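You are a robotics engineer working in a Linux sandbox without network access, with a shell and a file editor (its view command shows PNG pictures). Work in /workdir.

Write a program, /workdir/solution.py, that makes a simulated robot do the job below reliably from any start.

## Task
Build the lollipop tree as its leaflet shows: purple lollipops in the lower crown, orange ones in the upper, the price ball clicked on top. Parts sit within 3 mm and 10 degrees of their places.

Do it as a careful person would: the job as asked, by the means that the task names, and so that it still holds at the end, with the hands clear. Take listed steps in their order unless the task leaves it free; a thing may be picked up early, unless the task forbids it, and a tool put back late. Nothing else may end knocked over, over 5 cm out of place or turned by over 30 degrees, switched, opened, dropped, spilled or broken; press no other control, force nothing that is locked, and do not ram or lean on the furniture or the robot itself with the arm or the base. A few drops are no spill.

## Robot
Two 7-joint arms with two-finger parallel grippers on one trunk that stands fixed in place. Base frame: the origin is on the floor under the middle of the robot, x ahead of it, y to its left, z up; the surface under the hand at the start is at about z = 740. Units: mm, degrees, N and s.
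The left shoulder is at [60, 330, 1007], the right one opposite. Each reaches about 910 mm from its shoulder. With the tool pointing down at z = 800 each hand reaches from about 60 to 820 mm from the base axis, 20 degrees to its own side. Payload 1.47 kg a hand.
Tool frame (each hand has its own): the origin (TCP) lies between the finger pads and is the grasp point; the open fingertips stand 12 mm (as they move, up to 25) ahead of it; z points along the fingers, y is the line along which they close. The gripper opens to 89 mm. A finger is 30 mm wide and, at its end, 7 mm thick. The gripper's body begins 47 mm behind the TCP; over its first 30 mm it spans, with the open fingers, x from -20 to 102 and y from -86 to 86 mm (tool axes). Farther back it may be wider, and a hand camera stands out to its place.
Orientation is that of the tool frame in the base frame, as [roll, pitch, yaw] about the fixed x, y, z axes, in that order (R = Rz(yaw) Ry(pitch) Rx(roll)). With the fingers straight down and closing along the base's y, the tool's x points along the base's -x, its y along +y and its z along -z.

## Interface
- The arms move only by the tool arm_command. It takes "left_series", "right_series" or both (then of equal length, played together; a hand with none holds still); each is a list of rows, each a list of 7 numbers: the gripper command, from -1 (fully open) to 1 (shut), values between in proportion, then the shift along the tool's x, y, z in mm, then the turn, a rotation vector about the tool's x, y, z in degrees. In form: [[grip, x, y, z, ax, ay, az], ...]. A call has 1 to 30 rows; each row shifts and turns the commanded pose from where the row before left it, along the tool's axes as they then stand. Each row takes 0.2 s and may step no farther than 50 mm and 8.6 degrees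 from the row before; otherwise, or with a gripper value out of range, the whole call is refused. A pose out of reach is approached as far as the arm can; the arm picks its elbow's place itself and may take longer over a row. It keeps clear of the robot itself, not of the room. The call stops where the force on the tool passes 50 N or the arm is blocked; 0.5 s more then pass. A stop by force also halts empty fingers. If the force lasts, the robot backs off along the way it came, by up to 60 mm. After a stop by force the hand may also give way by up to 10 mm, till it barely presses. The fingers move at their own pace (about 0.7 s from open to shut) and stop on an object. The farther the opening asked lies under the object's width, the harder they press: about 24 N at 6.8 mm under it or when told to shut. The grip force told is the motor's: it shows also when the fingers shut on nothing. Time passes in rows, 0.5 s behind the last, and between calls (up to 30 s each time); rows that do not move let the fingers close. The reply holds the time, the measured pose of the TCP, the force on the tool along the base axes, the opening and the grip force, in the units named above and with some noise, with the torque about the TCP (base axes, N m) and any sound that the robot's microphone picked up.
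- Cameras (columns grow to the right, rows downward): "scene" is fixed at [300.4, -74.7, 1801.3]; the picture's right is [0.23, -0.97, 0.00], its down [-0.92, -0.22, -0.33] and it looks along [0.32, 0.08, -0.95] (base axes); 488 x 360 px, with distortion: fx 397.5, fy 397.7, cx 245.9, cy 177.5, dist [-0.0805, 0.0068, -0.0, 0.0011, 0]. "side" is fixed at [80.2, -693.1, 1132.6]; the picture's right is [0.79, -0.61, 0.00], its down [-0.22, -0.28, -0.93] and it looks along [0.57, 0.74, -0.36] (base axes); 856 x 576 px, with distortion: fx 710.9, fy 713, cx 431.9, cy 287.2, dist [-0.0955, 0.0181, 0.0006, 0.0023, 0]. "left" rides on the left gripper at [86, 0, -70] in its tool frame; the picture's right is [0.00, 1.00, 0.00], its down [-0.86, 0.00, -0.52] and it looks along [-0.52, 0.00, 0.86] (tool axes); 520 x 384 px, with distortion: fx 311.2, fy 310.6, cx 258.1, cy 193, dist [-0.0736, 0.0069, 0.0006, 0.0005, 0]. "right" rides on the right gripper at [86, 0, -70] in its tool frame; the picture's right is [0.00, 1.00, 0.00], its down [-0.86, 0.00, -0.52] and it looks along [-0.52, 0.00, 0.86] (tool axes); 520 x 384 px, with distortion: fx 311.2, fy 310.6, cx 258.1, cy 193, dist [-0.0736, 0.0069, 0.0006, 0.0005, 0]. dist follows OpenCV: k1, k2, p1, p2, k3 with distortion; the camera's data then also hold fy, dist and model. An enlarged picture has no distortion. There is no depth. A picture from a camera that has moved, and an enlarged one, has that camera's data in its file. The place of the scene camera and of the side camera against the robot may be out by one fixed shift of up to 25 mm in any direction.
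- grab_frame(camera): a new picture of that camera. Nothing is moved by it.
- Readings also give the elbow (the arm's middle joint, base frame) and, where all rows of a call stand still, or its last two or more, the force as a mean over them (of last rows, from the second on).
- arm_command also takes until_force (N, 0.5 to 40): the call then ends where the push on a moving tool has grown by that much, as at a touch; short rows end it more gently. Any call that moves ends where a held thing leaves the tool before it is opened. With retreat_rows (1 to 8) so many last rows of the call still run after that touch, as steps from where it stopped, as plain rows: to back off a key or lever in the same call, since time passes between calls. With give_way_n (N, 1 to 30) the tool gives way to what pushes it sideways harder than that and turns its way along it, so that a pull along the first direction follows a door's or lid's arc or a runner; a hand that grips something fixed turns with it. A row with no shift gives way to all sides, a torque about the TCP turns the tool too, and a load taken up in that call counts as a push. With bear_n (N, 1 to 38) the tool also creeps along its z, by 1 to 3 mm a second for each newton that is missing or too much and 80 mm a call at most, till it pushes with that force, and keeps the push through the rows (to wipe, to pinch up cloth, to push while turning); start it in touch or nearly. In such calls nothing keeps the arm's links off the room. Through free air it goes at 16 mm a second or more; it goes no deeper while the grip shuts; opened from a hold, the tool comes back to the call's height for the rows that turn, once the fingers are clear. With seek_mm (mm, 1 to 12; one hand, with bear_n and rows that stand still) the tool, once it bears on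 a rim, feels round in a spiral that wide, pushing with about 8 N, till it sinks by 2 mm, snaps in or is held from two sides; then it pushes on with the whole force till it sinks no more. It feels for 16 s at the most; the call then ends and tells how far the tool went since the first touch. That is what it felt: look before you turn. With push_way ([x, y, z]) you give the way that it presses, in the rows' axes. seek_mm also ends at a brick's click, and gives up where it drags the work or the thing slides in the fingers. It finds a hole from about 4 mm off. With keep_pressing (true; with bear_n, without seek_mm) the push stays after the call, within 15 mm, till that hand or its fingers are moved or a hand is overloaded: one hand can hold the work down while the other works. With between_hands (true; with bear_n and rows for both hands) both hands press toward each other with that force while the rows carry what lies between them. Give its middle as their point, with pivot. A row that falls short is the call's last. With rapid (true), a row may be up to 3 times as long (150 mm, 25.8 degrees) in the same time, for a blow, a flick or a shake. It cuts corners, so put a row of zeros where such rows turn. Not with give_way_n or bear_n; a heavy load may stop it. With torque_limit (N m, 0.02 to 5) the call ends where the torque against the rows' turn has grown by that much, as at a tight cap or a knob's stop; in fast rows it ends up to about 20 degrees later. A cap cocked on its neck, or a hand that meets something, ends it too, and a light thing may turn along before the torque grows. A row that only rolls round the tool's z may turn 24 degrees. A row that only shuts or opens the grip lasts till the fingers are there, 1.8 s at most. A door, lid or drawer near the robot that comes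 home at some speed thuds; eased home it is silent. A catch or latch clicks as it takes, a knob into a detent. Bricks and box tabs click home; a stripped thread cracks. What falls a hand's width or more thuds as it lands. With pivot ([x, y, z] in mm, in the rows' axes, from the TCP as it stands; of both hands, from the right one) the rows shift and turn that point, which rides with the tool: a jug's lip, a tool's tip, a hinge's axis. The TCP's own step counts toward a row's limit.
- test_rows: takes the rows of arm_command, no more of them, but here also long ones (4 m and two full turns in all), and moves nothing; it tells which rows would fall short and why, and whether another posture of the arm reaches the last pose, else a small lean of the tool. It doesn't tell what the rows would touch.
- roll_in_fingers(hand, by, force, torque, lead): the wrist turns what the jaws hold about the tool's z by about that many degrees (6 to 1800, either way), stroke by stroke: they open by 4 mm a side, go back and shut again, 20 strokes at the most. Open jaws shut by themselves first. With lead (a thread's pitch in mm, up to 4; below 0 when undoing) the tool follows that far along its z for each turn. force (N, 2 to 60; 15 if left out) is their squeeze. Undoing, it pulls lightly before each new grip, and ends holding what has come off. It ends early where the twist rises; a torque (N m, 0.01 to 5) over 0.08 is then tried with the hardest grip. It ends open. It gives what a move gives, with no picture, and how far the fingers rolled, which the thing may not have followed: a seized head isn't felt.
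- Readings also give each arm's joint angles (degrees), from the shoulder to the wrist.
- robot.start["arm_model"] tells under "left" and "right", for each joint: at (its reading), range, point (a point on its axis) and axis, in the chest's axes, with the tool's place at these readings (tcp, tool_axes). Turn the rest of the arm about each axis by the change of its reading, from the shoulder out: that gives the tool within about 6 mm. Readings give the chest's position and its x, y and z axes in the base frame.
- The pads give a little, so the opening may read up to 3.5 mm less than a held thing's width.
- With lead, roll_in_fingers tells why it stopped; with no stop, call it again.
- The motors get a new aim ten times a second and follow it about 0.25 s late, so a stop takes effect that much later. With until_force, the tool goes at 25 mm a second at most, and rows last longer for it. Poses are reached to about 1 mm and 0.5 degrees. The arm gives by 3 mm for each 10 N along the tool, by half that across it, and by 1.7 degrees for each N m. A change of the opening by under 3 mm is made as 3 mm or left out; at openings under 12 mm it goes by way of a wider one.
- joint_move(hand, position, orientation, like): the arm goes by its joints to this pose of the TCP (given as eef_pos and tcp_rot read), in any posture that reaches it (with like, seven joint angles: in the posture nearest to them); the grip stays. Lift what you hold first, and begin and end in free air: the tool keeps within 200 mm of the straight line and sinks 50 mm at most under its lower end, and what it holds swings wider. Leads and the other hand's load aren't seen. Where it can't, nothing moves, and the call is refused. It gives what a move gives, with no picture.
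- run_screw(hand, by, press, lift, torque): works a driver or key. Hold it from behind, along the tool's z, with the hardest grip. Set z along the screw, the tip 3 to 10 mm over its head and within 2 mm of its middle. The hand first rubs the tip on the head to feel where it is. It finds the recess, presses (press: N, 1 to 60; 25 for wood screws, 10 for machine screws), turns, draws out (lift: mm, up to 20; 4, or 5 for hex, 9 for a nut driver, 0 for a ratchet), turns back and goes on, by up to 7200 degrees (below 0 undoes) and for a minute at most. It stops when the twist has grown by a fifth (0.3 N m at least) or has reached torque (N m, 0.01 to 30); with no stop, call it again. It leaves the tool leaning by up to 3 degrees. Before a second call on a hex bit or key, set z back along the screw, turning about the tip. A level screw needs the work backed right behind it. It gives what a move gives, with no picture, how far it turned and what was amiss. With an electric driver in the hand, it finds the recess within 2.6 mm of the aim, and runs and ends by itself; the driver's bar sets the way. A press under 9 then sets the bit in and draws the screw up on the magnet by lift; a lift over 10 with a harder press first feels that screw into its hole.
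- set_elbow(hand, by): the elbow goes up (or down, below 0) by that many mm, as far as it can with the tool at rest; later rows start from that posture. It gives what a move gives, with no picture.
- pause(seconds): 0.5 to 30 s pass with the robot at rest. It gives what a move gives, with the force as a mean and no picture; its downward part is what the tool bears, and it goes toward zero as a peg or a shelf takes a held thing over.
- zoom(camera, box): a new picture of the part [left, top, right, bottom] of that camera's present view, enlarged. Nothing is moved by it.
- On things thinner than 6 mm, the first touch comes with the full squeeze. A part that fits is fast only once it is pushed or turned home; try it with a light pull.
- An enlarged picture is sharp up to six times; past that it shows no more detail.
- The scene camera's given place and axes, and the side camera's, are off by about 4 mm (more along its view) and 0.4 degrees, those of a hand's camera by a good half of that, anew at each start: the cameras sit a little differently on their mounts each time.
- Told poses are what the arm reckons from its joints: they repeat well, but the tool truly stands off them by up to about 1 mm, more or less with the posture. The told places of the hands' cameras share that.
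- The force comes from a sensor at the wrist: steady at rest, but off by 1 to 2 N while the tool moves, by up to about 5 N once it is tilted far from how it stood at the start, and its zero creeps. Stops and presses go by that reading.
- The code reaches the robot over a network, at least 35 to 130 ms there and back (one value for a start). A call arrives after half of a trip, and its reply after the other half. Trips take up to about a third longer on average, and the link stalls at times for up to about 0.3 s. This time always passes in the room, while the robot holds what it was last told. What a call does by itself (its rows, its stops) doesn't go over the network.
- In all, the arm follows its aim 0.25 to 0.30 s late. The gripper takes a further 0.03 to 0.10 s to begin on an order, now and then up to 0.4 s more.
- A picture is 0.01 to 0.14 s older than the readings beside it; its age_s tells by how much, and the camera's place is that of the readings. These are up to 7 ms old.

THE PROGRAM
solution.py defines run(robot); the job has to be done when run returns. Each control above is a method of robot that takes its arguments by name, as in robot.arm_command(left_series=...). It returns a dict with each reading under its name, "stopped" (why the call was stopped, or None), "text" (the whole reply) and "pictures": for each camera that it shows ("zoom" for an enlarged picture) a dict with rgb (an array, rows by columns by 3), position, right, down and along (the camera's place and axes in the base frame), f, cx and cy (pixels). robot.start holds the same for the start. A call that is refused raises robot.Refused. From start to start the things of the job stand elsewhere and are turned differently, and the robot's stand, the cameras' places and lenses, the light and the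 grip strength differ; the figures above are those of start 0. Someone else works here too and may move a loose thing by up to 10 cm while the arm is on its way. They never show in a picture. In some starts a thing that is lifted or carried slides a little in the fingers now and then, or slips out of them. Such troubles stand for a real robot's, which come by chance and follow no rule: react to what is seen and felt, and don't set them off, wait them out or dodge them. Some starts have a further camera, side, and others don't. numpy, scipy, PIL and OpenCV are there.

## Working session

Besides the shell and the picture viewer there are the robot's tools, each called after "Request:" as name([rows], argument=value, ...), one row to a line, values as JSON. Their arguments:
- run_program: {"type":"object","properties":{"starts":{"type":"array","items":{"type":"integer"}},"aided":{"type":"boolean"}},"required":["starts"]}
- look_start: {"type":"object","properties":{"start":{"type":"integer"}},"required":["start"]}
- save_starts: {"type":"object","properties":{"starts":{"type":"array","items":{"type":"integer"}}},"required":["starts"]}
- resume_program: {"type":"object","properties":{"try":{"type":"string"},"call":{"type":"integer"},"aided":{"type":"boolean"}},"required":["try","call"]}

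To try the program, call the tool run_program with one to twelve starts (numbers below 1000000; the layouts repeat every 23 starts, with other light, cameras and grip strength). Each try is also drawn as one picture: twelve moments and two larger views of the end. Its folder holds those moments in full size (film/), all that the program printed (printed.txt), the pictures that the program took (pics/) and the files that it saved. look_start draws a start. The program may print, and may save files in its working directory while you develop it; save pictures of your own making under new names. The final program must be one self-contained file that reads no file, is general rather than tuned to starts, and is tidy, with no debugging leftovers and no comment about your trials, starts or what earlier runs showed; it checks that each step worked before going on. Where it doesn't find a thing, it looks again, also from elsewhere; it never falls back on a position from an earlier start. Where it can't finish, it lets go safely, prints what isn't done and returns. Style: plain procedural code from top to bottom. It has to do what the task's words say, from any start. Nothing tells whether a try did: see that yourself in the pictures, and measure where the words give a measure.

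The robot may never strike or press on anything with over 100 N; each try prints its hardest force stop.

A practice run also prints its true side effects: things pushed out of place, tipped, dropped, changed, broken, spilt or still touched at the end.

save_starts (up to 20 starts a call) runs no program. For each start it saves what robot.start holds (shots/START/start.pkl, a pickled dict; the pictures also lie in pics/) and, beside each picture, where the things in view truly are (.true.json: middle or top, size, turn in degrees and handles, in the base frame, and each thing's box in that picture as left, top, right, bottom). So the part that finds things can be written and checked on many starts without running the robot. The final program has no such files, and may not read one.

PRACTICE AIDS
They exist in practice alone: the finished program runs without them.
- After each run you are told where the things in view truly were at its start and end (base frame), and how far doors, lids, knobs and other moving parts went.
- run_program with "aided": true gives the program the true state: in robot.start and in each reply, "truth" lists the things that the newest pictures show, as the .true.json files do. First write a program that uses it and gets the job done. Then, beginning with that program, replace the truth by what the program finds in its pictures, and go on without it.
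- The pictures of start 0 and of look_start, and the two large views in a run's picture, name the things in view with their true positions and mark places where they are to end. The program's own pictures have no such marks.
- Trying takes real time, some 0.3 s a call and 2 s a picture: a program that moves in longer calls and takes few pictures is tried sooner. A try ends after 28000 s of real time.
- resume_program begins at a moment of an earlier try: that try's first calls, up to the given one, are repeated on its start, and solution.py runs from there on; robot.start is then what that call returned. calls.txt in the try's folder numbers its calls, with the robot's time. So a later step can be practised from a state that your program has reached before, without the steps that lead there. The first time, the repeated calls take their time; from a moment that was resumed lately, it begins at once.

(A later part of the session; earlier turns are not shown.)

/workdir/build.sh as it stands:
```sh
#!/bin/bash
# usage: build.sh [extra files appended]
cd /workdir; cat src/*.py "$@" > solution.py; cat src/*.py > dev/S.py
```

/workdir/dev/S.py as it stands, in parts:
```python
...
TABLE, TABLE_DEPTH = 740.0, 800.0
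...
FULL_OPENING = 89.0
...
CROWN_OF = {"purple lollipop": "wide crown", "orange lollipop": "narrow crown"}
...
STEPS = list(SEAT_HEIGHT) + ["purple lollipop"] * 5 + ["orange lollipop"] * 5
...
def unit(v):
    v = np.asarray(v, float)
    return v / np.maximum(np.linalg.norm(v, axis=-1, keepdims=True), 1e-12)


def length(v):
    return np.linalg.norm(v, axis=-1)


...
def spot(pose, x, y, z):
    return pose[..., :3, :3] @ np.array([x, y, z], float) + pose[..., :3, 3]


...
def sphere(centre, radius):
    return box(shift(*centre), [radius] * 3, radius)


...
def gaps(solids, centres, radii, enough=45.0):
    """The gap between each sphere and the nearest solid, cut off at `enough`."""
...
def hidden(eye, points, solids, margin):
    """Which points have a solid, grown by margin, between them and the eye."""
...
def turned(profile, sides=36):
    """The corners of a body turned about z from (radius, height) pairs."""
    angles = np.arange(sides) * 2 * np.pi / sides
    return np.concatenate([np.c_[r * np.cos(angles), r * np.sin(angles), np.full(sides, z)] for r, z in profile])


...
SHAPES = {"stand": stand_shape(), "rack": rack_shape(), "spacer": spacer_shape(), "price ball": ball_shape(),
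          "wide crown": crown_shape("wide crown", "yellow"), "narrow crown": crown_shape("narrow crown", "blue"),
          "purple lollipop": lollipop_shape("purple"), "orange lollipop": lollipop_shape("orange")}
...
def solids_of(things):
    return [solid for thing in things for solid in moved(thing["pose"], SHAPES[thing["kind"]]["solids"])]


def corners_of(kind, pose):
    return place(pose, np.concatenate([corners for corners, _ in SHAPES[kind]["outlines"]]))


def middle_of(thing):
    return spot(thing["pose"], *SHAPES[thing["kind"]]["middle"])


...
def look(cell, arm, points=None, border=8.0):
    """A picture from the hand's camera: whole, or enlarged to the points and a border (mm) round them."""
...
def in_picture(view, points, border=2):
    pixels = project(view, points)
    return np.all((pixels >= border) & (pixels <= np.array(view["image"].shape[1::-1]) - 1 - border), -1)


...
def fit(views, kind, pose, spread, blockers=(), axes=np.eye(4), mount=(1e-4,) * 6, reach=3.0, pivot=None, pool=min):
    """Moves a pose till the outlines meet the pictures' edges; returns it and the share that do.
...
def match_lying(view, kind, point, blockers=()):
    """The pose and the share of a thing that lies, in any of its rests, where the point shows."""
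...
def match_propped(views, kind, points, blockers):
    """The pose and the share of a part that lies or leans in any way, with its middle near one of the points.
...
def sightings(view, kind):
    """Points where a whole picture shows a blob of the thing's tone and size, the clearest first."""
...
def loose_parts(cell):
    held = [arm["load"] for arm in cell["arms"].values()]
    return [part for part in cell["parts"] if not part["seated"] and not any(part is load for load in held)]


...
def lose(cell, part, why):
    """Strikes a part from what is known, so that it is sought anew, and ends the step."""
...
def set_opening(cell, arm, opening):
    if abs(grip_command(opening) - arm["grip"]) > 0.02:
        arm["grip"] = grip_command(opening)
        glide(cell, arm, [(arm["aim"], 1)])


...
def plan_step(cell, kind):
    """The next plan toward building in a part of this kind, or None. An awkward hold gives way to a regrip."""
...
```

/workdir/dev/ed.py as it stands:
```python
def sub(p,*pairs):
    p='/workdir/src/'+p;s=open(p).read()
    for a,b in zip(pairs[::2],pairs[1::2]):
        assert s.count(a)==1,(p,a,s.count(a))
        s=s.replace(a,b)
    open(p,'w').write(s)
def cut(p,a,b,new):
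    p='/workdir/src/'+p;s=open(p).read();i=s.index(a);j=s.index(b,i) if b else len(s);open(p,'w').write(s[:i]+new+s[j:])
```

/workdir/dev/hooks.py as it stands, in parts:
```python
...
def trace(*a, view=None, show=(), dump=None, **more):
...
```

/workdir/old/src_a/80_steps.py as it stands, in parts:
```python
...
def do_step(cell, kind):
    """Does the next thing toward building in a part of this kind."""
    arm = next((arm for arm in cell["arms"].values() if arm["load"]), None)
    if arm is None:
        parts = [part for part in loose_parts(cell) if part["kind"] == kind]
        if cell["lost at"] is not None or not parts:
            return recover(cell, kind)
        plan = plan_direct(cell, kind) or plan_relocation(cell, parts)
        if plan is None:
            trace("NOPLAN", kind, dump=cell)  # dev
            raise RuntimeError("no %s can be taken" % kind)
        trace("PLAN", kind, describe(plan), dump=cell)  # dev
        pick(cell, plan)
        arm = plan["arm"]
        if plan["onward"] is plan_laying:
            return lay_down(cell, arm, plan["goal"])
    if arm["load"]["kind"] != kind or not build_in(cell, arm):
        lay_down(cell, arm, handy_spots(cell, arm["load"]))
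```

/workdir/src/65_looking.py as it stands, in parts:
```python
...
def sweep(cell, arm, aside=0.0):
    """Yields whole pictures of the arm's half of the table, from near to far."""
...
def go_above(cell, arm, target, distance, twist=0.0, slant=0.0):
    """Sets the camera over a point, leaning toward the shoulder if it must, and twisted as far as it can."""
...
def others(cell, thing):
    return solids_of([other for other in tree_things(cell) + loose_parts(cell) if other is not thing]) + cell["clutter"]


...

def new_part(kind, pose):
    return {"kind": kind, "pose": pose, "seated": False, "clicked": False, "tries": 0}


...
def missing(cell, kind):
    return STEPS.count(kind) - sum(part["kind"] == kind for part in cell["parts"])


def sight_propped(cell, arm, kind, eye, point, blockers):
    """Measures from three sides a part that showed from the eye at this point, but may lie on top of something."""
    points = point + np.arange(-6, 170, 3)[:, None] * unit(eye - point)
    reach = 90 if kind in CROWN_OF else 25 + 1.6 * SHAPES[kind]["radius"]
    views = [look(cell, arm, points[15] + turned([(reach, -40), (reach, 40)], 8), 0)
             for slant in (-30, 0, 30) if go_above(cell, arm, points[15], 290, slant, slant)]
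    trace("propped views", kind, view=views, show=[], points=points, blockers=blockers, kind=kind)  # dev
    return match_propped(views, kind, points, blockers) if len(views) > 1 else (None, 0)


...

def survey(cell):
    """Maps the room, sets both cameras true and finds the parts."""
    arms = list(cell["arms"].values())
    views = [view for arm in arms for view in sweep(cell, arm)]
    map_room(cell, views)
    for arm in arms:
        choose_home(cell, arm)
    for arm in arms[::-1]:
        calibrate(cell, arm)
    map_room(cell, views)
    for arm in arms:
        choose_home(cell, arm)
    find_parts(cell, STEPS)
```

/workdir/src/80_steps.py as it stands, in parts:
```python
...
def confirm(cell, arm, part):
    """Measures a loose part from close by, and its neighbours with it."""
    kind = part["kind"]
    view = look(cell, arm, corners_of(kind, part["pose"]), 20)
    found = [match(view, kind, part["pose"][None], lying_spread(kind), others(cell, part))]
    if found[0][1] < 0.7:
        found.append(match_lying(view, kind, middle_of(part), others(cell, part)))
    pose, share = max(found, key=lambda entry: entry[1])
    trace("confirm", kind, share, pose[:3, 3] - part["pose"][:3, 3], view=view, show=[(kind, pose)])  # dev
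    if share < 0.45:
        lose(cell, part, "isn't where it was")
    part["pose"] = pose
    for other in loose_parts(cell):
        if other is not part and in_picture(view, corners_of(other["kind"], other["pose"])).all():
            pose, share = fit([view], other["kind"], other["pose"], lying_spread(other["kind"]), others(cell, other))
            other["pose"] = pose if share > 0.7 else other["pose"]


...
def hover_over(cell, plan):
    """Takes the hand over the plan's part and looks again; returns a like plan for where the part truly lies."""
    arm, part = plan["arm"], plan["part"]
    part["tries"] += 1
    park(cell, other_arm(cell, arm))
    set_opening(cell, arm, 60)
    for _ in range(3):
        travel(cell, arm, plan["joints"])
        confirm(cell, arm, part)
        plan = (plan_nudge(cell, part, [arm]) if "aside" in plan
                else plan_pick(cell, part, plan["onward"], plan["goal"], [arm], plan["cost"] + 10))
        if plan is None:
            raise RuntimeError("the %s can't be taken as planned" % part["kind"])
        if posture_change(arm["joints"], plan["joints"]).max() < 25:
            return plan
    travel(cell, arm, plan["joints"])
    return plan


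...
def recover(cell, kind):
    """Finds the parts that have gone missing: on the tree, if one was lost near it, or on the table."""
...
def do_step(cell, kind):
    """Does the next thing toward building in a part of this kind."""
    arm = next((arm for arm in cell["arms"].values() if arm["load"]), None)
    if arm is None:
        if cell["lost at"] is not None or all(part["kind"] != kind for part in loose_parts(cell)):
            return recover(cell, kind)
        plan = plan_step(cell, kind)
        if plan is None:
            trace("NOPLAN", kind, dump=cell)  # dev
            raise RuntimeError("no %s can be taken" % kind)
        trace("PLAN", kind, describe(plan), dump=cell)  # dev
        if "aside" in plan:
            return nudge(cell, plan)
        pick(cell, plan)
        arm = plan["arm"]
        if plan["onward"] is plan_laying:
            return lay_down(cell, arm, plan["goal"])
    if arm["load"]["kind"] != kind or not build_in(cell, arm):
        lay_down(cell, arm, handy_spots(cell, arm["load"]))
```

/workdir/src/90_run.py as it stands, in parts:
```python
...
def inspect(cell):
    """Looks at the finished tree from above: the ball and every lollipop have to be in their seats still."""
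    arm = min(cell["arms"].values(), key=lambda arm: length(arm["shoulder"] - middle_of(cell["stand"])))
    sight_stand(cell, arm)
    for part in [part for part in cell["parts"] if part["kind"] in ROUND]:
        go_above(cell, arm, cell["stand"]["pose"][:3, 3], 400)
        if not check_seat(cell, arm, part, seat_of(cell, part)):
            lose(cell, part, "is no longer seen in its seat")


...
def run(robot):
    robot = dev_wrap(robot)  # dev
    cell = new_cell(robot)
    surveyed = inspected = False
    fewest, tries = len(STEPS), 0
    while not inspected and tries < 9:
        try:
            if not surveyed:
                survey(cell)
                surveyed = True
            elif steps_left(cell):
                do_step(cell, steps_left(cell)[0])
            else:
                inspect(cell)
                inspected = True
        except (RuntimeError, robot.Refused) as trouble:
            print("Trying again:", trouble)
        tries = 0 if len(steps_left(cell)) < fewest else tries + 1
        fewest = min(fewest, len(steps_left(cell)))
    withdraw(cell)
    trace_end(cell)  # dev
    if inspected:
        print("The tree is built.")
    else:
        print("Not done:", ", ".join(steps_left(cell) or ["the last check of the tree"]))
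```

```bash
cd /workdir && python3 - <<'EOF'
import sys; sys.path.insert(0,'dev')
from ed import *
sub('65_looking.py','''def new_part(kind, pose):
    return {"kind": kind, "pose": pose, "seated": False, "clicked": False, "tries": 0}
''','''def new_part(kind, pose, eye=None):
    """A part's record. The eye is given where one view alone has placed the part, as lying on the table."""
    return {"kind": kind, "pose": pose, "eye": eye, "seated": False, "clicked": False, "tries": 0}
''')
cut('65_looking.py','def sight_propped','def survey','''def nearest_arm(cell, point):
    return min(cell["arms"].values(), key=lambda arm: length(arm["shoulder"] - point))


def surround(kind, point, heights):
    """Rings that take in a whole part whose middle is near the point."""
    reach = 95 if kind in CROWN_OF else 25 + 1.6 * SHAPES[kind]["radius"]
    return point + turned([(reach, height) for height in heights], 8)


def sight_propped(cell, kind, eye, point, blockers):
    """Measures from three sides a part that showed from the eye at this point, but may lie on top of something."""
    arm, middle = nearest_arm(cell, point), SHAPES[kind]["middle"]
    points = point + np.arange(-6, 170, 3)[:, None] * unit(eye - point)
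    set_opening(cell, arm, FULL_OPENING)
    views = [look(cell, arm, surround(kind, points[15], [-40, 40]), 0)
             for slant in (0, -30, 30) if go_above(cell, arm, points[15], 290, slant, slant)]
    pose, share = match_propped(views, kind, points, blockers) if len(views) > 1 else (None, 0)
    trace("propped", kind, point, share, view=views, show=[(kind, pose)] * (share > 0), points=points, blockers=blockers, kind=kind)  # dev
    if share < 0.65:
        return None
    lying, share = match_lying(views[0], kind, spot(pose, *middle), blockers)
    return lying if share > 0.7 and length(spot(lying, *middle) - spot(pose, *middle)) < 4 else pose


def may_be_propped(cell, part):
    return part["eye"] is not None and hidden(part["eye"], middle_of(part)[None], others(cell, part), 8)[0]


def scan(cell, whole, least_share):
    """Enlarges each blob that may be a missing part, and adds the parts whose shapes fit as lying on the table."""
    eye = whole["camera"][:3, 3]
    for kind in sorted(set(STEPS), key=lambda kind: (kind == "spacer", kind)):
        colourless = kind == "spacer"
        for point in sightings(whole, kind):
            solids = cell["room"][1:] + cell["clutter"] + solids_of(cell["parts"] + [cell["stand"]] * colourless)
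            if missing(cell, kind) <= 0 or point[0] < cell["bounds"][0] or gaps(solids, point, 0) < 3 + 5 * colourless:
                continue
            view = look(cell, whole["arm"], surround(kind, point, [0]), 0)
            pose, share = match_lying(view, kind, point, others(cell, None))
            part, corners = new_part(kind, pose, eye), corners_of(kind, pose)
            shows = in_picture(view, corners) & ~hidden(eye, corners, view["fingers"], 0)
            if share > least_share + 0.12 * colourless and shows.mean() > 0.95 and gaps(solids, middle_of(part), 0) > 3:
                cell["parts"].append(part)


def scan_tops(cell, whole, tried):
    """Measures each blob on top of other things that may be a missing part, and adds the parts that fit."""
    eye = whole["camera"][:3, 3]
    for kind in sorted(set(STEPS)):
        for point in sightings(whole, kind):
            known = solids_of([part for part in cell["parts"] if part["kind"] == kind]) + tried[kind]
            if (missing(cell, kind) > 0 and not hidden(eye, point[None], cell["room"][1:] + known, 5)[0]
                    and hidden(eye, point[None], others(cell, None), 1.5 * SHAPES[kind]["radius"])[0]):
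                pose = sight_propped(cell, kind, eye, point, others(cell, None))
                if pose is not None and gaps(solids_of(cell["parts"]), spot(pose, *SHAPES[kind]["middle"]), 0) > 3:
                    cell["parts"].append(new_part(kind, pose))
                else:
                    tried[kind].append(sphere(point, 10))


def views_round(cell, point):
    """Yields whole pictures of the table under a point, from three sides."""
    target = np.r_[point[:2], TABLE]
    arm = min(cell["arms"].values(), key=lambda arm: length(arm["tool"][:3, 3] - target))
    for slant in (0, 30, -30):
        if go_above(cell, arm, target, 400, slant, slant):
            set_opening(cell, arm, FULL_OPENING * (slant == 0))
            yield look(cell, arm)


def find_parts(cell):
    """Looks for the missing parts: where one was lost, then over the whole table from new places."""
    def both_sweeps(aside):
        return (view for arm in cell["arms"].values() for view in sweep(cell, arm, aside))

    rounds = [(both_sweeps(0), 0.62), (both_sweeps(-130), 0.55), (both_sweeps(70), 0.48)]
    if cell["lost at"] is not None:
        rounds.insert(0, (views_round(cell, cell["lost at"]), 0.55))
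    cell["lost at"], tried = None, {kind: [] for kind in STEPS}
    for views, least_share in rounds:
        seen = []
        while len(cell["parts"]) < len(STEPS) and (view := next(views, None)):
            scan(cell, view, least_share)
            seen.append(view)
        for view in seen:
            scan_tops(cell, view, tried)


''')
sub('65_looking.py','find_parts(cell, STEPS)','find_parts(cell)')
sub('80_steps.py','find_parts(cell, STEPS)','find_parts(cell)',
'''    part["pose"] = pose
    for other in loose_parts(cell):''','''    if part["eye"] is not None or length(pose[:3, 3] - part["pose"][:3, 3]) > 4:
        part["eye"] = view["camera"][:3, 3]
    part["pose"] = pose
    for other in loose_parts(cell):''',
'''        if plan is None:
            raise RuntimeError("the %s can't be taken as planned" % part["kind"])''','''        if plan is None or may_be_propped(cell, part):
            raise RuntimeError("the %s can't be taken as planned" % part["kind"])''',
'''        if cell["lost at"] is not None or all(part["kind"] != kind for part in loose_parts(cell)):
            return recover(cell, kind)
        plan = plan_step(cell, kind)
''','''        parts = [part for part in loose_parts(cell) if part["kind"] == kind]
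        if cell["lost at"] is not None or not parts:
            return recover(cell, kind)
        for part in [part for part in loose_parts(cell) if may_be_propped(cell, part)]:
            pose = sight_propped(cell, part["kind"], part["eye"], middle_of(part), others(cell, part))
            part.update(pose=part["pose"] if pose is None else pose, eye=None)
        plan = plan_step(cell, kind)
''','''            raise RuntimeError("no %s can be taken" % kind)''','''            lose(cell, parts[0], "can't be taken where it seems to lie")''')
sub('90_run.py','''    arm = min(cell["arms"].values(), key=lambda arm: length(arm["shoulder"] - middle_of(cell["stand"])))''','''    arm = nearest_arm(cell, middle_of(cell["stand"]))''','tries < 9','tries < 12')
EOF
./build.sh dev/hooks.py; cat dev/one.py
```

```text
import sys,re
# one line per plan
a=int(sys.argv[2]) if len(sys.argv)>2 else 0; b=int(sys.argv[3]) if len(sys.argv)>3 else 1e9
out=''
for l in open('/workdir/runs/%s/trace.txt'%sys.argv[1].replace(':','_start')):
    t,r=l.rstrip().split(' ',1);c=int(t.split('/')[0])
    if not a<=c<=b: continue
    w=r.split()
    if w[0] in('PLAN','NOPLAN'): out+='\n'+t+' '+w[1][:3]+(' NOPLAN' if w[0]!='PLAN' else '')
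    elif w[0]=='pick': out+=' '+re.sub(r' sk-?0| roll-?0| o\[.*\]| at| w25/37','',r[5:]).replace('  ',' ')
    elif w[0]=='hold' and float(w[1])<.55: out+=' h'+w[1][1:]+w[-1]
    elif w[0]=='confirm' and float(w[-5])<.7: out+=' cf'+w[-5][1:]+w[-1]
    elif w[0]=='seat' and w[1]!='seen': out+=' S'
    elif w[0]=='seat': out+=' seen%s,%s,%.0fd%s'%(w[2][1:],w[5][:-1],float(w[6]),w[-1] if float(w[2])<.6 else '')
    elif w[0]=='miss': out+='.'
    elif w[0]=='out': out+=' out%.1f'%float(w[1])
    elif w[0]=='nudged': out+=' '+r
    elif w[0]=='lay': out+=' LAID'
    elif w[0]=='TRUTH': out+=' T'+w[-1][:-1]
    elif w[0]=='REFUSED': out+=' REF'
    elif w[0]=='!!': out+=' !%d %s!'%(c,' '.join(w[1:])[-32:])
    elif w[0]=='<': out+=' <'+' '.join(w[2:])[:60]+'>'
print(out)
```

Request:
run_program(starts=[21,44,24,25,26,27,67,38])

```text
start 21: the program crashed; ended at 90 s after 77 calls; force stops 0; side effects: none; picture: runs/023_start21/film.png
truly, at the start (base frame, mm): black tree stand middle [475.0, 3.0, 817.0], turned -59.0 degrees; wide crown middle [720.0, 20.0, 761.0], turned 4.0 degrees; lollipop middle [626.0, 426.0, 748.0], turned 67.0 degrees; lollipop middle [651.0, 353.0, 748.0], turned -44.0 degrees; lollipop middle [762.0, 333.0, 748.0], turned -152.0 degrees; lollipop middle [436.0, -344.0, 748.0], turned -79.0 degrees; lollipop middle [616.0, -66.0, 748.0], turned 29.0 degrees; narrow crown middle [696.0, -223.0, 761.0], turned 36.0 degrees; lollipop middle [407.0, 142.0, 748.0], turned -156.0 degrees; lollipop middle [715.0, 159.0, 748.0], turned 172.0 degrees; lollipop middle [496.0, -356.0, 766.0], turned 87.0 degrees; lollipop middle [855.0, -242.0, 748.0], turned 134.0 degrees; lollipop middle [428.0, -190.0, 748.0], turned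 -179.0 degrees; white spacer middle [387.0, 278.0, 755.0], turned 87.0 degrees; red price ball middle [552.0, -418.0, 764.0], turned 93.0 degrees; wooden lollipop rack middle [540.0, -235.0, 756.0], turned -90.0 degrees
truly, at the end (base frame, mm): black tree stand middle [475.0, 3.0, 817.0], turned -59.0 degrees; wide crown middle [720.0, 20.0, 761.0], turned 4.0 degrees; lollipop middle [626.0, 426.0, 748.0], turned 67.0 degrees; lollipop middle [651.0, 353.0, 748.0], turned -44.0 degrees; lollipop middle [762.0, 333.0, 748.0], turned -152.0 degrees; lollipop middle [436.0, -344.0, 748.0], turned -79.0 degrees; lollipop middle [616.0, -66.0, 748.0], turned 29.0 degrees; narrow crown middle [696.0, -223.0, 761.0], turned 36.0 degrees; lollipop middle [407.0, 142.0, 748.0], turned -156.0 degrees; lollipop middle [715.0, 159.0, 748.0], turned 172.0 degrees; lollipop middle [496.0, -356.0, 766.0], turned 87.0 degrees; lollipop middle [855.0, -242.0, 748.0], turned 134.0 degrees; lollipop middle [428.0, -190.0, 748.0], turned -179.0 degrees; white spacer middle [387.0, 278.0, 755.0], turned 87.0 degrees; red price ball middle [552.0, -418.0, 764.0], turned 93.0 degrees; thick gum packet middle [541.0, -503.0, 758.0], turned 0.0 degrees
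Traceback (most recent call last):
  File "solution.py", line 2065, in run
    do_step(cell, steps_left(cell)[0])
    ~~~~~~~^^^^^^^^^^^^^^^^^^^^^^^^^^^
  File "solution.py", line 1996, in do_step
    pose = sight_propped(cell, part["kind"], part["eye"], middle_of(part), others(cell, part))
  File "solution.py", line 1282, in sight_propped
    trace("propped", kind, point, share, view=views, show=[(kind, pose)] * (share > 0), points=points, blockers=blockers, kind=kind)  # dev
                                                          ~~~~~~~~~~~~~~~^~~~~~~~~~~~~
TypeError: can't multiply sequence by non-int of type 'numpy.bool'

start 44: the program crashed; ended at 96 s after 77 calls; force stops 0; side effects: none; picture: runs/023_start44/film.png
truly, at the start (base frame, mm): black tree stand middle [475.0, 3.0, 817.0], turned -59.0 degrees; wide crown middle [720.0, 20.0, 761.0], turned 4.0 degrees; lollipop middle [626.0, 426.0, 748.0], turned 67.0 degrees; lollipop middle [651.0, 353.0, 748.0], turned -44.0 degrees; lollipop middle [762.0, 333.0, 748.0], turned -152.0 degrees; lollipop middle [436.0, -344.0, 748.0], turned -79.0 degrees; lollipop middle [616.0, -66.0, 748.0], turned 29.0 degrees; narrow crown middle [696.0, -223.0, 761.0], turned 36.0 degrees; lollipop middle [407.0, 142.0, 748.0], turned -156.0 degrees; lollipop middle [715.0, 159.0, 748.0], turned 172.0 degrees; lollipop middle [496.0, -356.0, 766.0], turned 87.0 degrees; lollipop middle [855.0, -242.0, 748.0], turned 134.0 degrees; lollipop middle [428.0, -190.0, 748.0], turned -179.0 degrees; white spacer middle [387.0, 278.0, 755.0], turned 87.0 degrees; red price ball middle [552.0, -418.0, 764.0], turned 93.0 degrees; wooden lollipop rack middle [540.0, -235.0, 756.0], turned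 -90.0 degrees
truly, at the end (base frame, mm): black tree stand middle [475.0, 3.0, 817.0], turned -59.0 degrees; wide crown middle [720.0, 20.0, 761.0], turned 4.0 degrees; lollipop middle [626.0, 426.0, 748.0], turned 67.0 degrees; lollipop middle [651.0, 353.0, 748.0], turned -44.0 degrees; lollipop middle [762.0, 333.0, 748.0], turned -152.0 degrees; lollipop middle [436.0, -344.0, 748.0], turned -79.0 degrees; lollipop middle [616.0, -66.0, 748.0], turned 29.0 degrees; narrow crown middle [696.0, -223.0, 761.0], turned 36.0 degrees; lollipop middle [407.0, 142.0, 748.0], turned -156.0 degrees; lollipop middle [715.0, 159.0, 748.0], turned 172.0 degrees; lollipop middle [496.0, -356.0, 766.0], turned 87.0 degrees; lollipop middle [855.0, -242.0, 748.0], turned 134.0 degrees; lollipop middle [428.0, -190.0, 748.0], turned -179.0 degrees; white spacer middle [387.0, 278.0, 755.0], turned 87.0 degrees; red price ball middle [552.0, -418.0, 764.0], turned 93.0 degrees; wooden lollipop rack middle [540.0, -235.0, 756.0], turned -90.0 degrees
Traceback (most recent call last):
  File "solution.py", line 2062, in run
    survey(cell)
    ~~~~~~^^^^^^
  File "solution.py", line 1365, in survey
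    find_parts(cell)
    ~~~~~~~~~~^^^^^^
  File "solution.py", line 1350, in find_parts
    scan_tops(cell, view, tried)
    ~~~~~~~~~^^^^^^^^^^^^^^^^^^^
  File "solution.py", line 1318, in scan_tops
    pose = sight_propped(cell, kind, eye, point, others(cell, None))
  File "solution.py", line 1282, in sight_propped
    trace("propped", kind, point, share, view=views, show=[(kind, pose)] * (share > 0), points=points, blockers=blockers, kind=kind)  # dev
                                                          ~~~~~~~~~~~~~~~^~~~~~~~~~~~~
TypeError: can't multiply sequence by non-int of type 'numpy.bool'

start 24: the program ran to its end; ended at 742 s after 510 calls; force stops 0; side effects: none; picture: runs/023_start24/film.png
truly, at the start (base frame, mm): black tree stand middle [575.0, -40.0, 817.0], turned -90.0 degrees; wide crown middle [687.0, 142.0, 761.0], turned 98.0 degrees; lollipop middle [387.0, 100.0, 748.0], turned 143.0 degrees; lollipop middle [718.0, 294.0, 748.0], turned 103.0 degrees; lollipop middle [406.0, 329.0, 748.0], turned -45.0 degrees; lollipop middle [417.0, -27.0, 748.0], turned 50.0 degrees; lollipop middle [731.0, -128.0, 748.0], turned 1.0 degrees; narrow crown middle [362.0, -129.0, 761.0], turned 79.0 degrees; lollipop middle [421.0, 135.0, 748.0], turned -162.0 degrees; lollipop middle [484.0, 321.0, 748.0], turned 152.0 degrees; lollipop middle [640.0, -178.0, 748.0], turned 34.0 degrees; lollipop middle [472.0, -465.0, 748.0], turned 87.0 degrees; lollipop middle [651.0, -277.0, 748.0], turned -61.0 degrees; white spacer middle [550.0, 422.0, 755.0], turned 68.0 degrees; red price ball middle [444.0, -109.0, 764.0], turned -175.0 degrees; wooden lollipop rack middle [540.0, 205.0, 756.0], turned -90.0 degrees
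truly, at the end (base frame, mm): black tree stand middle [575.0, -40.0, 817.0], turned -90.0 degrees; wide crown middle [578.0, -36.0, 781.0], turned 56.0 degrees; lollipop middle [539.0, 6.0, 805.0], turned -117.0 degrees; lollipop middle [520.0, -60.0, 805.0], turned -52.0 degrees; lollipop middle [578.0, -99.0, 805.0], turned 108.0 degrees; lollipop middle [632.0, -57.0, 805.0], turned -166.0 degrees; lollipop middle [608.0, 9.0, 805.0], turned 72.0 degrees; narrow crown middle [577.0, -42.0, 853.0], turned 127.0 degrees; lollipop middle [612.0, -27.0, 883.0], turned 81.0 degrees; lollipop middle [538.0, -28.0, 883.0], turned 125.0 degrees; lollipop middle [599.0, -71.0, 883.0], turned -164.0 degrees; lollipop middle [553.0, -72.0, 883.0], turned -161.0 degrees; lollipop middle [574.0, 0.0, 883.0], turned 61.0 degrees; white spacer middle [575.0, -40.0, 817.0], turned -16.0 degrees; red price ball middle [575.0, -40.0, 906.0], turned -176.0 degrees; wooden lollipop rack middle [540.0, 205.0, 756.0], turned -90.0 degrees
741 The tree is built.

start 25: the program ran to its end; ended at 814 s after 534 calls; force stops 0; side effects: none; picture: runs/023_start25/film.png
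truly, at the start (base frame, mm): black tree stand middle [575.0, 60.0, 817.0], turned -90.0 degrees; wide crown middle [673.0, 224.0, 761.0], turned 91.0 degrees; lollipop middle [595.0, 228.0, 748.0], turned 0.0 degrees; lollipop middle [388.0, 431.0, 748.0], turned -7.0 degrees; lollipop middle [371.0, 236.0, 748.0], turned -7.0 degrees; lollipop middle [651.0, 116.0, 748.0], turned 11.0 degrees; lollipop middle [426.0, -77.0, 748.0], turned -175.0 degrees; narrow crown middle [407.0, 53.0, 761.0], turned 61.0 degrees; lollipop middle [711.0, 73.0, 748.0], turned 21.0 degrees; lollipop middle [475.0, 521.0, 748.0], turned 129.0 degrees; lollipop middle [708.0, -194.0, 748.0], turned -103.0 degrees; lollipop middle [450.0, -209.0, 748.0], turned -178.0 degrees; lollipop middle [730.0, -52.0, 748.0], turned 115.0 degrees; white spacer middle [432.0, 337.0, 755.0], turned -8.0 degrees; red price ball middle [380.0, -175.0, 764.0], turned -129.0 degrees; wooden lollipop rack middle [540.0, 305.0, 756.0], turned -90.0 degrees
truly, at the end (base frame, mm): black tree stand middle [575.0, 60.0, 817.0], turned -90.0 degrees; wide crown middle [578.0, 64.0, 781.0], turned 56.0 degrees; lollipop middle [520.0, 40.0, 805.0], turned 5.0 degrees; lollipop middle [578.0, 1.0, 805.0], turned 108.0 degrees; lollipop middle [608.0, 109.0, 805.0], turned 41.0 degrees; lollipop middle [539.0, 107.0, 805.0], turned 113.0 degrees; lollipop middle [632.0, 44.0, 805.0], turned 14.0 degrees; narrow crown middle [574.0, 58.0, 853.0], turned 56.0 degrees; lollipop middle [554.0, 27.0, 883.0], turned -8.0 degrees; lollipop middle [612.0, 74.0, 883.0], turned -27.0 degrees; lollipop middle [600.0, 30.0, 883.0], turned -147.0 degrees; lollipop middle [573.0, 100.0, 883.0], turned 178.0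 degrees; lollipop middle [538.0, 71.0, 883.0], turned 46.0 degrees; white spacer middle [575.0, 60.0, 817.0], turned -160.0 degrees; red price ball middle [575.0, 60.0, 906.0], turned -101.0 degrees; wooden lollipop rack middle [540.0, 305.0, 756.0], turned -90.0 degrees
755 Trying again: the right arm finds no clear way
813 The tree is built.

start 26: the program ran to its end; ended at 715 s after 498 calls; force stops 0; side effects: none; picture: runs/023_start26/film.png
truly, at the start (base frame, mm): black tree stand middle [625.0, 160.0, 817.0], turned -90.0 degrees; wide crown middle [388.0, 427.0, 761.0], turned 162.0 degrees; lollipop middle [681.0, 435.0, 748.0], turned 70.0 degrees; lollipop middle [811.0, 425.0, 748.0], turned -14.0 degrees; lollipop middle [647.0, 605.0, 748.0], turned -16.0 degrees; lollipop middle [458.0, 6.0, 748.0], turned 91.0 degrees; lollipop middle [487.0, -239.0, 748.0], turned 167.0 degrees; narrow crown middle [751.0, 141.0, 761.0], turned -165.0 degrees; lollipop middle [501.0, 608.0, 748.0], turned -121.0 degrees; lollipop middle [673.0, 5.0, 748.0], turned 170.0 degrees; lollipop middle [699.0, 316.0, 748.0], turned -152.0 degrees; lollipop middle [498.0, 177.0, 748.0], turned -113.0 degrees; lollipop middle [424.0, -125.0, 748.0], turned 135.0 degrees; white spacer middle [884.0, 478.0, 755.0], turned 7.0 degrees; red price ball middle [854.0, -129.0, 757.0], turned -53.0 degrees; wooden lollipop rack middle [590.0, -85.0, 756.0], turned -90.0 degrees
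truly, at the end (base frame, mm): black tree stand middle [625.0, 160.0, 817.0], turned -90.0 degrees; wide crown middle [621.0, 159.0, 781.0], turned -159.0 degrees; lollipop middle [588.0, 206.0, 805.0], turned -21.0 degrees; lollipop middle [570.0, 139.0, 805.0], turned -116.0 degrees; lollipop middle [658.0, 210.0, 805.0], turned 41.0 degrees; lollipop middle [682.0, 145.0, 805.0], turned 149.0 degrees; lollipop middle [628.0, 101.0, 805.0], turned 77.0 degrees; narrow crown middle [628.0, 161.0, 853.0], turned -159.0 degrees; lollipop middle [650.0, 129.0, 883.0], turned 155.0 degrees; lollipop middle [587.0, 170.0, 883.0], turned 61.0 degrees; lollipop middle [604.0, 127.0, 883.0], turned -35.0 degrees; lollipop middle [662.0, 174.0, 883.0], turned -2.0 degrees; lollipop middle [623.0, 199.0, 883.0], turned 179.0 degrees; white spacer middle [625.0, 160.0, 817.0], turned 57.0 degrees; red price ball middle [625.0, 160.0, 906.0], turned -97.0 degrees; thick gum packet middle [591.0, -491.0, 758.0], turned 0.0 degrees
715 The tree is built.

start 27: the program ran to its end; ended at 743 s after 516 calls; force stops 0; side effects: none; picture: runs/023_start27/film.png
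truly, at the start (base frame, mm): black tree stand middle [575.0, 60.0, 817.0], turned -90.0 degrees; wide crown middle [405.0, 384.0, 761.0], turned 76.0 degrees; lollipop middle [715.0, 90.0, 748.0], turned -114.0 degrees; lollipop middle [751.0, 287.0, 754.0], turned -117.0 degrees; lollipop middle [428.0, 196.0, 748.0], turned -98.0 degrees; lollipop middle [722.0, -143.0, 748.0], turned -145.0 degrees; lollipop middle [637.0, -184.0, 748.0], turned -125.0 degrees; narrow crown middle [706.0, -23.0, 761.0], turned -105.0 degrees; lollipop middle [444.0, 54.0, 748.0], turned -25.0 degrees; lollipop middle [599.0, -89.0, 748.0], turned 36.0 degrees; lollipop middle [452.0, -59.0, 748.0], turned -9.0 degrees; lollipop middle [583.0, -228.0, 748.0], turned 176.0 degrees; lollipop middle [789.0, -264.0, 748.0], turned -167.0 degrees; white spacer middle [505.0, 538.0, 755.0], turned -93.0 degrees; red price ball middle [457.0, -405.0, 764.0], turned -156.0 degrees; wooden lollipop rack middle [540.0, 305.0, 756.0], turned -90.0 degrees
truly, at the end (base frame, mm): black tree stand middle [575.0, 60.0, 817.0], turned -90.0 degrees; wide crown middle [572.0, 59.0, 781.0], turned -162.0 degrees; lollipop middle [632.0, 42.0, 805.0], turned 12.0 degrees; lollipop middle [576.0, 1.0, 805.0], turned 87.0 degrees; lollipop middle [610.0, 108.0, 805.0], turned 39.0 degrees; lollipop middle [540.0, 107.0, 805.0], turned 97.0 degrees; lollipop middle [519.0, 41.0, 805.0], turned 3.0 degrees; narrow crown middle [576.0, 63.0, 853.0], turned -90.0 degrees; lollipop middle [613.0, 73.0, 883.0], turned -8.0 degrees; lollipop middle [599.0, 28.0, 883.0], turned 35.0 degrees; lollipop middle [575.0, 99.0, 883.0], turned -28.0 degrees; lollipop middle [538.0, 72.0, 883.0], turned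 111.0 degrees; lollipop middle [553.0, 28.0, 883.0], turned 49.0 degrees; white spacer middle [576.0, 60.0, 817.0], turned -18.0 degrees; red price ball middle [575.0, 60.0, 906.0], turned -13.0 degrees; wooden lollipop rack middle [540.0, 305.0, 756.0], turned -90.0 degrees
742 The tree is built.

start 67: the program crashed; ended at 93 s after 75 calls; force stops 0; side effects: none; picture: runs/023_start67/film.png
truly, at the start (base frame, mm): black tree stand middle [475.0, 3.0, 817.0], turned -59.0 degrees; wide crown middle [720.0, 19.0, 761.0], turned 4.0 degrees; lollipop middle [626.0, 426.0, 748.0], turned 67.0 degrees; lollipop middle [651.0, 353.0, 748.0], turned -44.0 degrees; lollipop middle [762.0, 332.0, 748.0], turned -152.0 degrees; lollipop middle [436.0, -344.0, 748.0], turned -79.0 degrees; lollipop middle [616.0, -66.0, 748.0], turned 29.0 degrees; narrow crown middle [696.0, -223.0, 761.0], turned 36.0 degrees; lollipop middle [407.0, 142.0, 748.0], turned -156.0 degrees; lollipop middle [715.0, 159.0, 748.0], turned 172.0 degrees; lollipop middle [496.0, -357.0, 766.0], turned 87.0 degrees; lollipop middle [855.0, -242.0, 748.0], turned 134.0 degrees; lollipop middle [428.0, -190.0, 748.0], turned -179.0 degrees; white spacer middle [387.0, 278.0, 755.0], turned 87.0 degrees; red price ball middle [552.0, -418.0, 764.0], turned 93.0 degrees; wooden lollipop rack middle [540.0, -235.0, 756.0], turned -90.0 degrees
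truly, at the end (base frame, mm): black tree stand middle [475.0, 3.0, 817.0], turned -59.0 degrees; wide crown middle [720.0, 19.0, 761.0], turned 4.0 degrees; lollipop middle [626.0, 426.0, 748.0], turned 67.0 degrees; lollipop middle [651.0, 353.0, 748.0], turned -44.0 degrees; lollipop middle [762.0, 332.0, 748.0], turned -152.0 degrees; lollipop middle [436.0, -344.0, 748.0], turned -79.0 degrees; lollipop middle [616.0, -66.0, 748.0], turned 29.0 degrees; narrow crown middle [696.0, -223.0, 761.0], turned 36.0 degrees; lollipop middle [407.0, 142.0, 748.0], turned -156.0 degrees; lollipop middle [715.0, 159.0, 748.0], turned 172.0 degrees; lollipop middle [496.0, -357.0, 766.0], turned 87.0 degrees; lollipop middle [855.0, -242.0, 748.0], turned 134.0 degrees; lollipop middle [428.0, -190.0, 748.0], turned -179.0 degrees; white spacer middle [387.0, 278.0, 755.0], turned 87.0 degrees; red price ball middle [552.0, -418.0, 764.0], turned 93.0 degrees; wooden lollipop rack middle [540.0, -235.0, 756.0], turned -90.0 degrees
Traceback (most recent call last):
  File "solution.py", line 2062, in run
    survey(cell)
    ~~~~~~^^^^^^
  File "solution.py", line 1365, in survey
    find_parts(cell)
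    ~~~~~~~~~~^^^^^^
  File "solution.py", line 1350, in find_parts
    scan_tops(cell, view, tried)
    ~~~~~~~~~^^^^^^^^^^^^^^^^^^^
  File "solution.py", line 1318, in scan_tops
    pose = sight_propped(cell, kind, eye, point, others(cell, None))
  File "solution.py", line 1282, in sight_propped
    trace("propped", kind, point, share, view=views, show=[(kind, pose)] * (share > 0), points=points, blockers=blockers, kind=kind)  # dev
                                                          ~~~~~~~~~~~~~~~^~~~~~~~~~~~~
TypeError: can't multiply sequence by non-int of type 'numpy.bool'

start 38: the program ran to its end; ended at 680 s after 498 calls; force stops 0; side effects: none; picture: runs/023_start38/film.png
truly, at the start (base frame, mm): black tree stand middle [672.0, -123.0, 817.0], turned -92.0 degrees; wide crown middle [439.0, 359.0, 761.0], turned -91.0 degrees; lollipop middle [451.0, 78.0, 748.0], turned -94.0 degrees; lollipop middle [723.0, 259.0, 748.0], turned 160.0 degrees; lollipop middle [679.0, 20.0, 748.0], turned 178.0 degrees; lollipop middle [473.0, -53.0, 748.0], turned -124.0 degrees; lollipop middle [403.0, -384.0, 748.0], turned 107.0 degrees; narrow crown middle [638.0, -281.0, 761.0], turned -87.0 degrees; lollipop middle [469.0, 211.0, 748.0], turned 1.0 degrees; lollipop middle [615.0, 205.0, 748.0], turned 111.0 degrees; lollipop middle [571.0, -37.0, 748.0], turned -163.0 degrees; lollipop middle [444.0, -245.0, 748.0], turned 170.0 degrees; lollipop middle [761.0, -256.0, 752.0], turned -56.0 degrees; white spacer middle [623.0, 109.0, 755.0], turned 131.0 degrees; red price ball middle [742.0, -364.0, 764.0], turned 172.0 degrees; wooden lollipop rack middle [540.0, 205.0, 756.0], turned -90.0 degrees
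truly, at the end (base frame, mm): black tree stand middle [672.0, -123.0, 817.0], turned -92.0 degrees; wide crown middle [676.0, -124.0, 781.0], turned -20.0 degrees; lollipop middle [671.0, -182.0, 805.0], turned 59.0 degrees; lollipop middle [639.0, -74.0, 805.0], turned 159.0 degrees; lollipop middle [708.0, -76.0, 805.0], turned 22.0 degrees; lollipop middle [728.0, -143.0, 805.0], turned 145.0 degrees; lollipop middle [616.0, -139.0, 805.0], turned 1.0 degrees; narrow crown middle [672.0, -120.0, 853.0], turned -95.0 degrees; lollipop middle [692.0, -157.0, 883.0], turned 31.0 degrees; lollipop middle [636.0, -107.0, 883.0], turned 119.0 degrees; lollipop middle [711.0, -114.0, 883.0], turned 98.0 degrees; lollipop middle [646.0, -152.0, 883.0], turned -160.0 degrees; lollipop middle [676.0, -84.0, 883.0], turned 38.0 degrees; white spacer middle [672.0, -123.0, 817.0], turned 121.0 degrees; red price ball middle [672.0, -123.0, 906.0], turned -168.0 degrees; wooden lollipop rack middle [540.0, 205.0, 756.0], turned -90.0 degrees
574 Trying again: the orange lollipop isn't seen in its seat
680 The tree is built.
```

```bash
cd /workdir && sed -i 's/\[(kind, pose)\] \* (share > 0)/[(kind, pose)] * int(share > 0)/' src/65_looking.py && ./build.sh dev/hooks.py && sed -i "s/    elif w\[0\]=='nudged'/    elif w[0]=='propped': out+='\\\\n'+t+' '+r\n    elif w[0]=='nudged'/" dev/one.py; awk -F/ '$1>=735 && $1<=800' runs/023_start25/trace.txt | cut -c1-150 | head -50; echo; awk -F/ '$1>=560 && $1<=600' runs/023_start38/trace.txt | grep -v leg | cut -c1-150
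```

```text
735/457  leg right [37.6 13.5 -0.6 84.7 9.2 70.7 -45.0] [-0.5 -0.1 0.8 0.2 -0.3 -0.3 0.3]
737/458  leg right [47.2 22.2 8.4 105.9 15.0 50.0 -90.0] [-1.6 0.2 1.9 -0.0 -0.9 -0.1 0.5]
737/458 lay 2.31 [343.1 162.9 752.9]
748/464 confirm orange lollipop 0.97 [1.0 -1.4 0.0] #196
748/464 PLAN orange lollipop r c1.9 at [344 161] w25/37 a30 sk-0 o[-8. 19.] roll-0
748/464 REFUSED right [43.8 22.6 12.2 105.9 13.0 49.7 -88.7] [88.6 53.3 -14.3 66.0 -30.6 92.5 129.0]
752/465  leg right [66.2 37.9 -1.1 85.9 -8.8 71.1 20.1] [0.1 -0.1 -0.0 0.4 0.0 -0.4 0.1]
752/465 REFUSED right [66.3 37.8 -1.1 86.3 -8.8 70.7 20.2] [88.6 53.3 -14.3 66.0 -30.6 92.5 129.0]
754/466  leg right [77.4 45.5 -7.7 76.1 -19.7 81.6 74.6] [0.2 -0.0 -0.1 0.1 0.0 0.0 0.0]
754/466 REFUSED right [77.6 45.5 -7.8 76.2 -19.7 81.6 74.6] [88.6 53.3 -14.3 66.0 -30.6 92.5 129.0]
754/466 REFUSED right [77.6 45.5 -7.8 76.2 -19.7 81.6 74.6] [83.1 49.4 -11.1 71.1 -25.2 87.0 101.8]
755/467  leg right [80.3 47.4 -9.4 73.6 -22.4 84.3 88.2] [0.5 0.4 -0.9 -0.4 0.7 0.1 -0.2]
755/467 REFUSED right [80.8 47.8 -10.3 73.2 -21.7 84.4 88.0] [83.1 49.4 -11.1 71.1 -25.2 87.0 101.8]
755/467 !! Trying again: the right arm finds no clear way
755/467 PLAN orange lollipop r c2.2 at [344 161] w25/37 a-68 sk-0 o[ 8. 17.] roll-0
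761/468  leg right [67.2 28.0 -2.3 94.9 -13.8 62.7 -63.0] [-2.3 0.1 3.0 -0.0 -1.6 0.3 1.0]
761/469 confirm orange lollipop 0.95 [0.0 -0.0 0.0] #197
761/469 pick r c1.6 at [344 161] w25/37 a-68 sk-0 o[ 8. 17.] roll-0
772/475 hold 0.97 [0.0 -0.1 -0.4] 0.24 #198
772/475 seat 0.39 [75.0 55.8 -13.1 64.6 -63.7 104.3 132.0]
775/476  leg right [72.6 44.9 -3.0 67.0 -39.3 94.9 33.0] [0.4 -0.3 -0.7 0.6 0.2 -0.7 -0.1]
778/477  leg right [75.0 55.8 -13.1 64.6 -63.7 104.3 132.0] [0.6 -0.2 -0.7 0.5 0.5 -0.6 -0.1]
778/478 hold 0.91 [1.1 -0.0 0.6] 0.01 #199
778/479  anchor right narrow crown 0.91 [0.3 -0.6 0.1] 1.93 #200
778/480  anchor left narrow crown 0.94 [-0.0 -0.1 -0.3] 1.38 #201
778/480  sight 0.91 [-0.0 -0.1 0.1] 0.15 0.07 #202
778/480  miss [1.1 -1.2 30.2] 30.28
781/482 hold 0.96 [0.1 0.2 -0.7] 0.17 #203
781/483  anchor right narrow crown 0.93 [-0.2 -0.4 0.0] 1.69 #204
781/484  anchor left narrow crown 0.91 [-0.0 -0.0 -0.2] 1.50 #205
781/484  sight 0.95 [0.1 -0.0 -0.2] 0.12 0.11 #206
781/484  miss [-1.1 0.7 -1.0] 1.60
783/486 hold 0.97 [0.2 0.0 0.3] 0.06 #207
783/487  anchor right narrow crown 0.89 [0.0 -0.5 0.0] 1.74 #208
783/488  anchor left narrow crown 0.93 [-0.0 0.0 -0.2] 1.58 #209
783/488  sight 0.94 [0.2 -0.1 -0.3] 0.02 0.03 #210
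783/488  miss [0.1 -0.5 0.3] 0.63
790/490  pushed [-0.6 -0.1 -0.1] [0.4 0.0 0.6]
790/491 hold 0.96 [-0.0 0.0 -0.1] 0.20 #211
790/491  out -0.13
793/494  anchor right narrow crown 0.92 [0.0 -0.2 0.2] 2.58 #212
793/495  anchor left narrow crown 0.92 [-0.0 0.0 -0.3] 2.38 #213
793/495  seat seen 0.99 [0.1 -0.0 -0.3] 3.74 #214
796/496  leg right [11.1 6.9 -4.0 71.6 -29.5 127.9 84.0] [2.0 -0.2 -2.3 0.5 0.4 -0.6 -0.2]
798/497  leg right [-53.8 -25.3 -3.5 124.9 15.4 91.1 57.0] [1.2 -0.0 -0.8 0.1 -0.4 -0.2 0.3]

560/389 hold 0.88 [0.3 0.2 -0.2] 0.34 #159
560/390  anchor right narrow crown 0.92 [-1.5 -0.3 -0.0] 2.11 #160
560/391  anchor left narrow crown 0.00 [0.0 0.0 0.0] 0.00 #161
560/391  anchor left wide crown 0.00 [0.0 0.0 0.0] 0.00 #162
560/391  anchor left stand 0.00 [0.0 0.0 0.0] 0.00 #163
560/391  sight 0.86 [-0.1 0.3 0.1] 0.06 0.06 #164
560/391  miss [0.2 -0.2 29.0] 29.00
563/393 hold 0.86 [0.2 -0.1 -0.1] 0.09 #165
563/394  anchor right narrow crown 0.94 [-1.1 -0.7 0.0] 1.89 #166
563/395  anchor left narrow crown 0.00 [0.0 0.0 0.0] 0.00 #167
563/395  anchor left wide crown 0.00 [0.0 0.0 0.0] 0.00 #168
563/395  anchor left stand 0.00 [0.0 0.0 0.0] 0.00 #169
563/395  sight 0.85 [-0.0 0.1 0.5] 0.04 0.03 #170
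563/395  miss [0.2 -0.4 0.8] 0.93
571/397  pushed [0.3 0.9 -0.5] [-0.3 -0.3 1.4]
571/398 hold 0.79 [-0.0 -0.3 -0.4] 0.15 #171
571/398  out -0.52
574/401  anchor right narrow crown 0.27 [-0.9 -0.6 0.0] 0.92 #172
574/401  anchor right wide crown 0.39 [-1.6 -0.5 -0.0] 1.84 #173
574/401  anchor right stand 0.10 [0.2 -0.3 0.0] 0.00 #174
574/402  anchor left narrow crown 0.00 [0.0 0.0 0.0] 0.00 #175
574/402  anchor left wide crown 0.00 [0.0 0.0 0.0] 0.00 #176
574/402  anchor left stand 0.00 [0.0 0.0 0.0] 0.00 #177
574/402 !! Trying again: the orange lollipop isn't seen in its seat
583/408  anchor left narrow crown 0.96 [-0.2 0.1 0.5] 1.21 #178
583/409  anchor right narrow crown 0.89 [-0.3 1.0 0.1] 1.08 #179
583/409  seat seen 0.96 [0.1 0.0 -0.4] 3.07 #180
583/409 PLAN orange lollipop r c2.2 at [ 450 -210] w25/37 a-68 sk-0 o[ 8. 17.] roll-0
592/413 confirm orange lollipop 0.92 [-0.4 -0.8 0.0] #181
592/413 pick r c1.5 at [ 449 -210] w25/37 a-67 sk-0 o[ 8. 17.] roll-0
```

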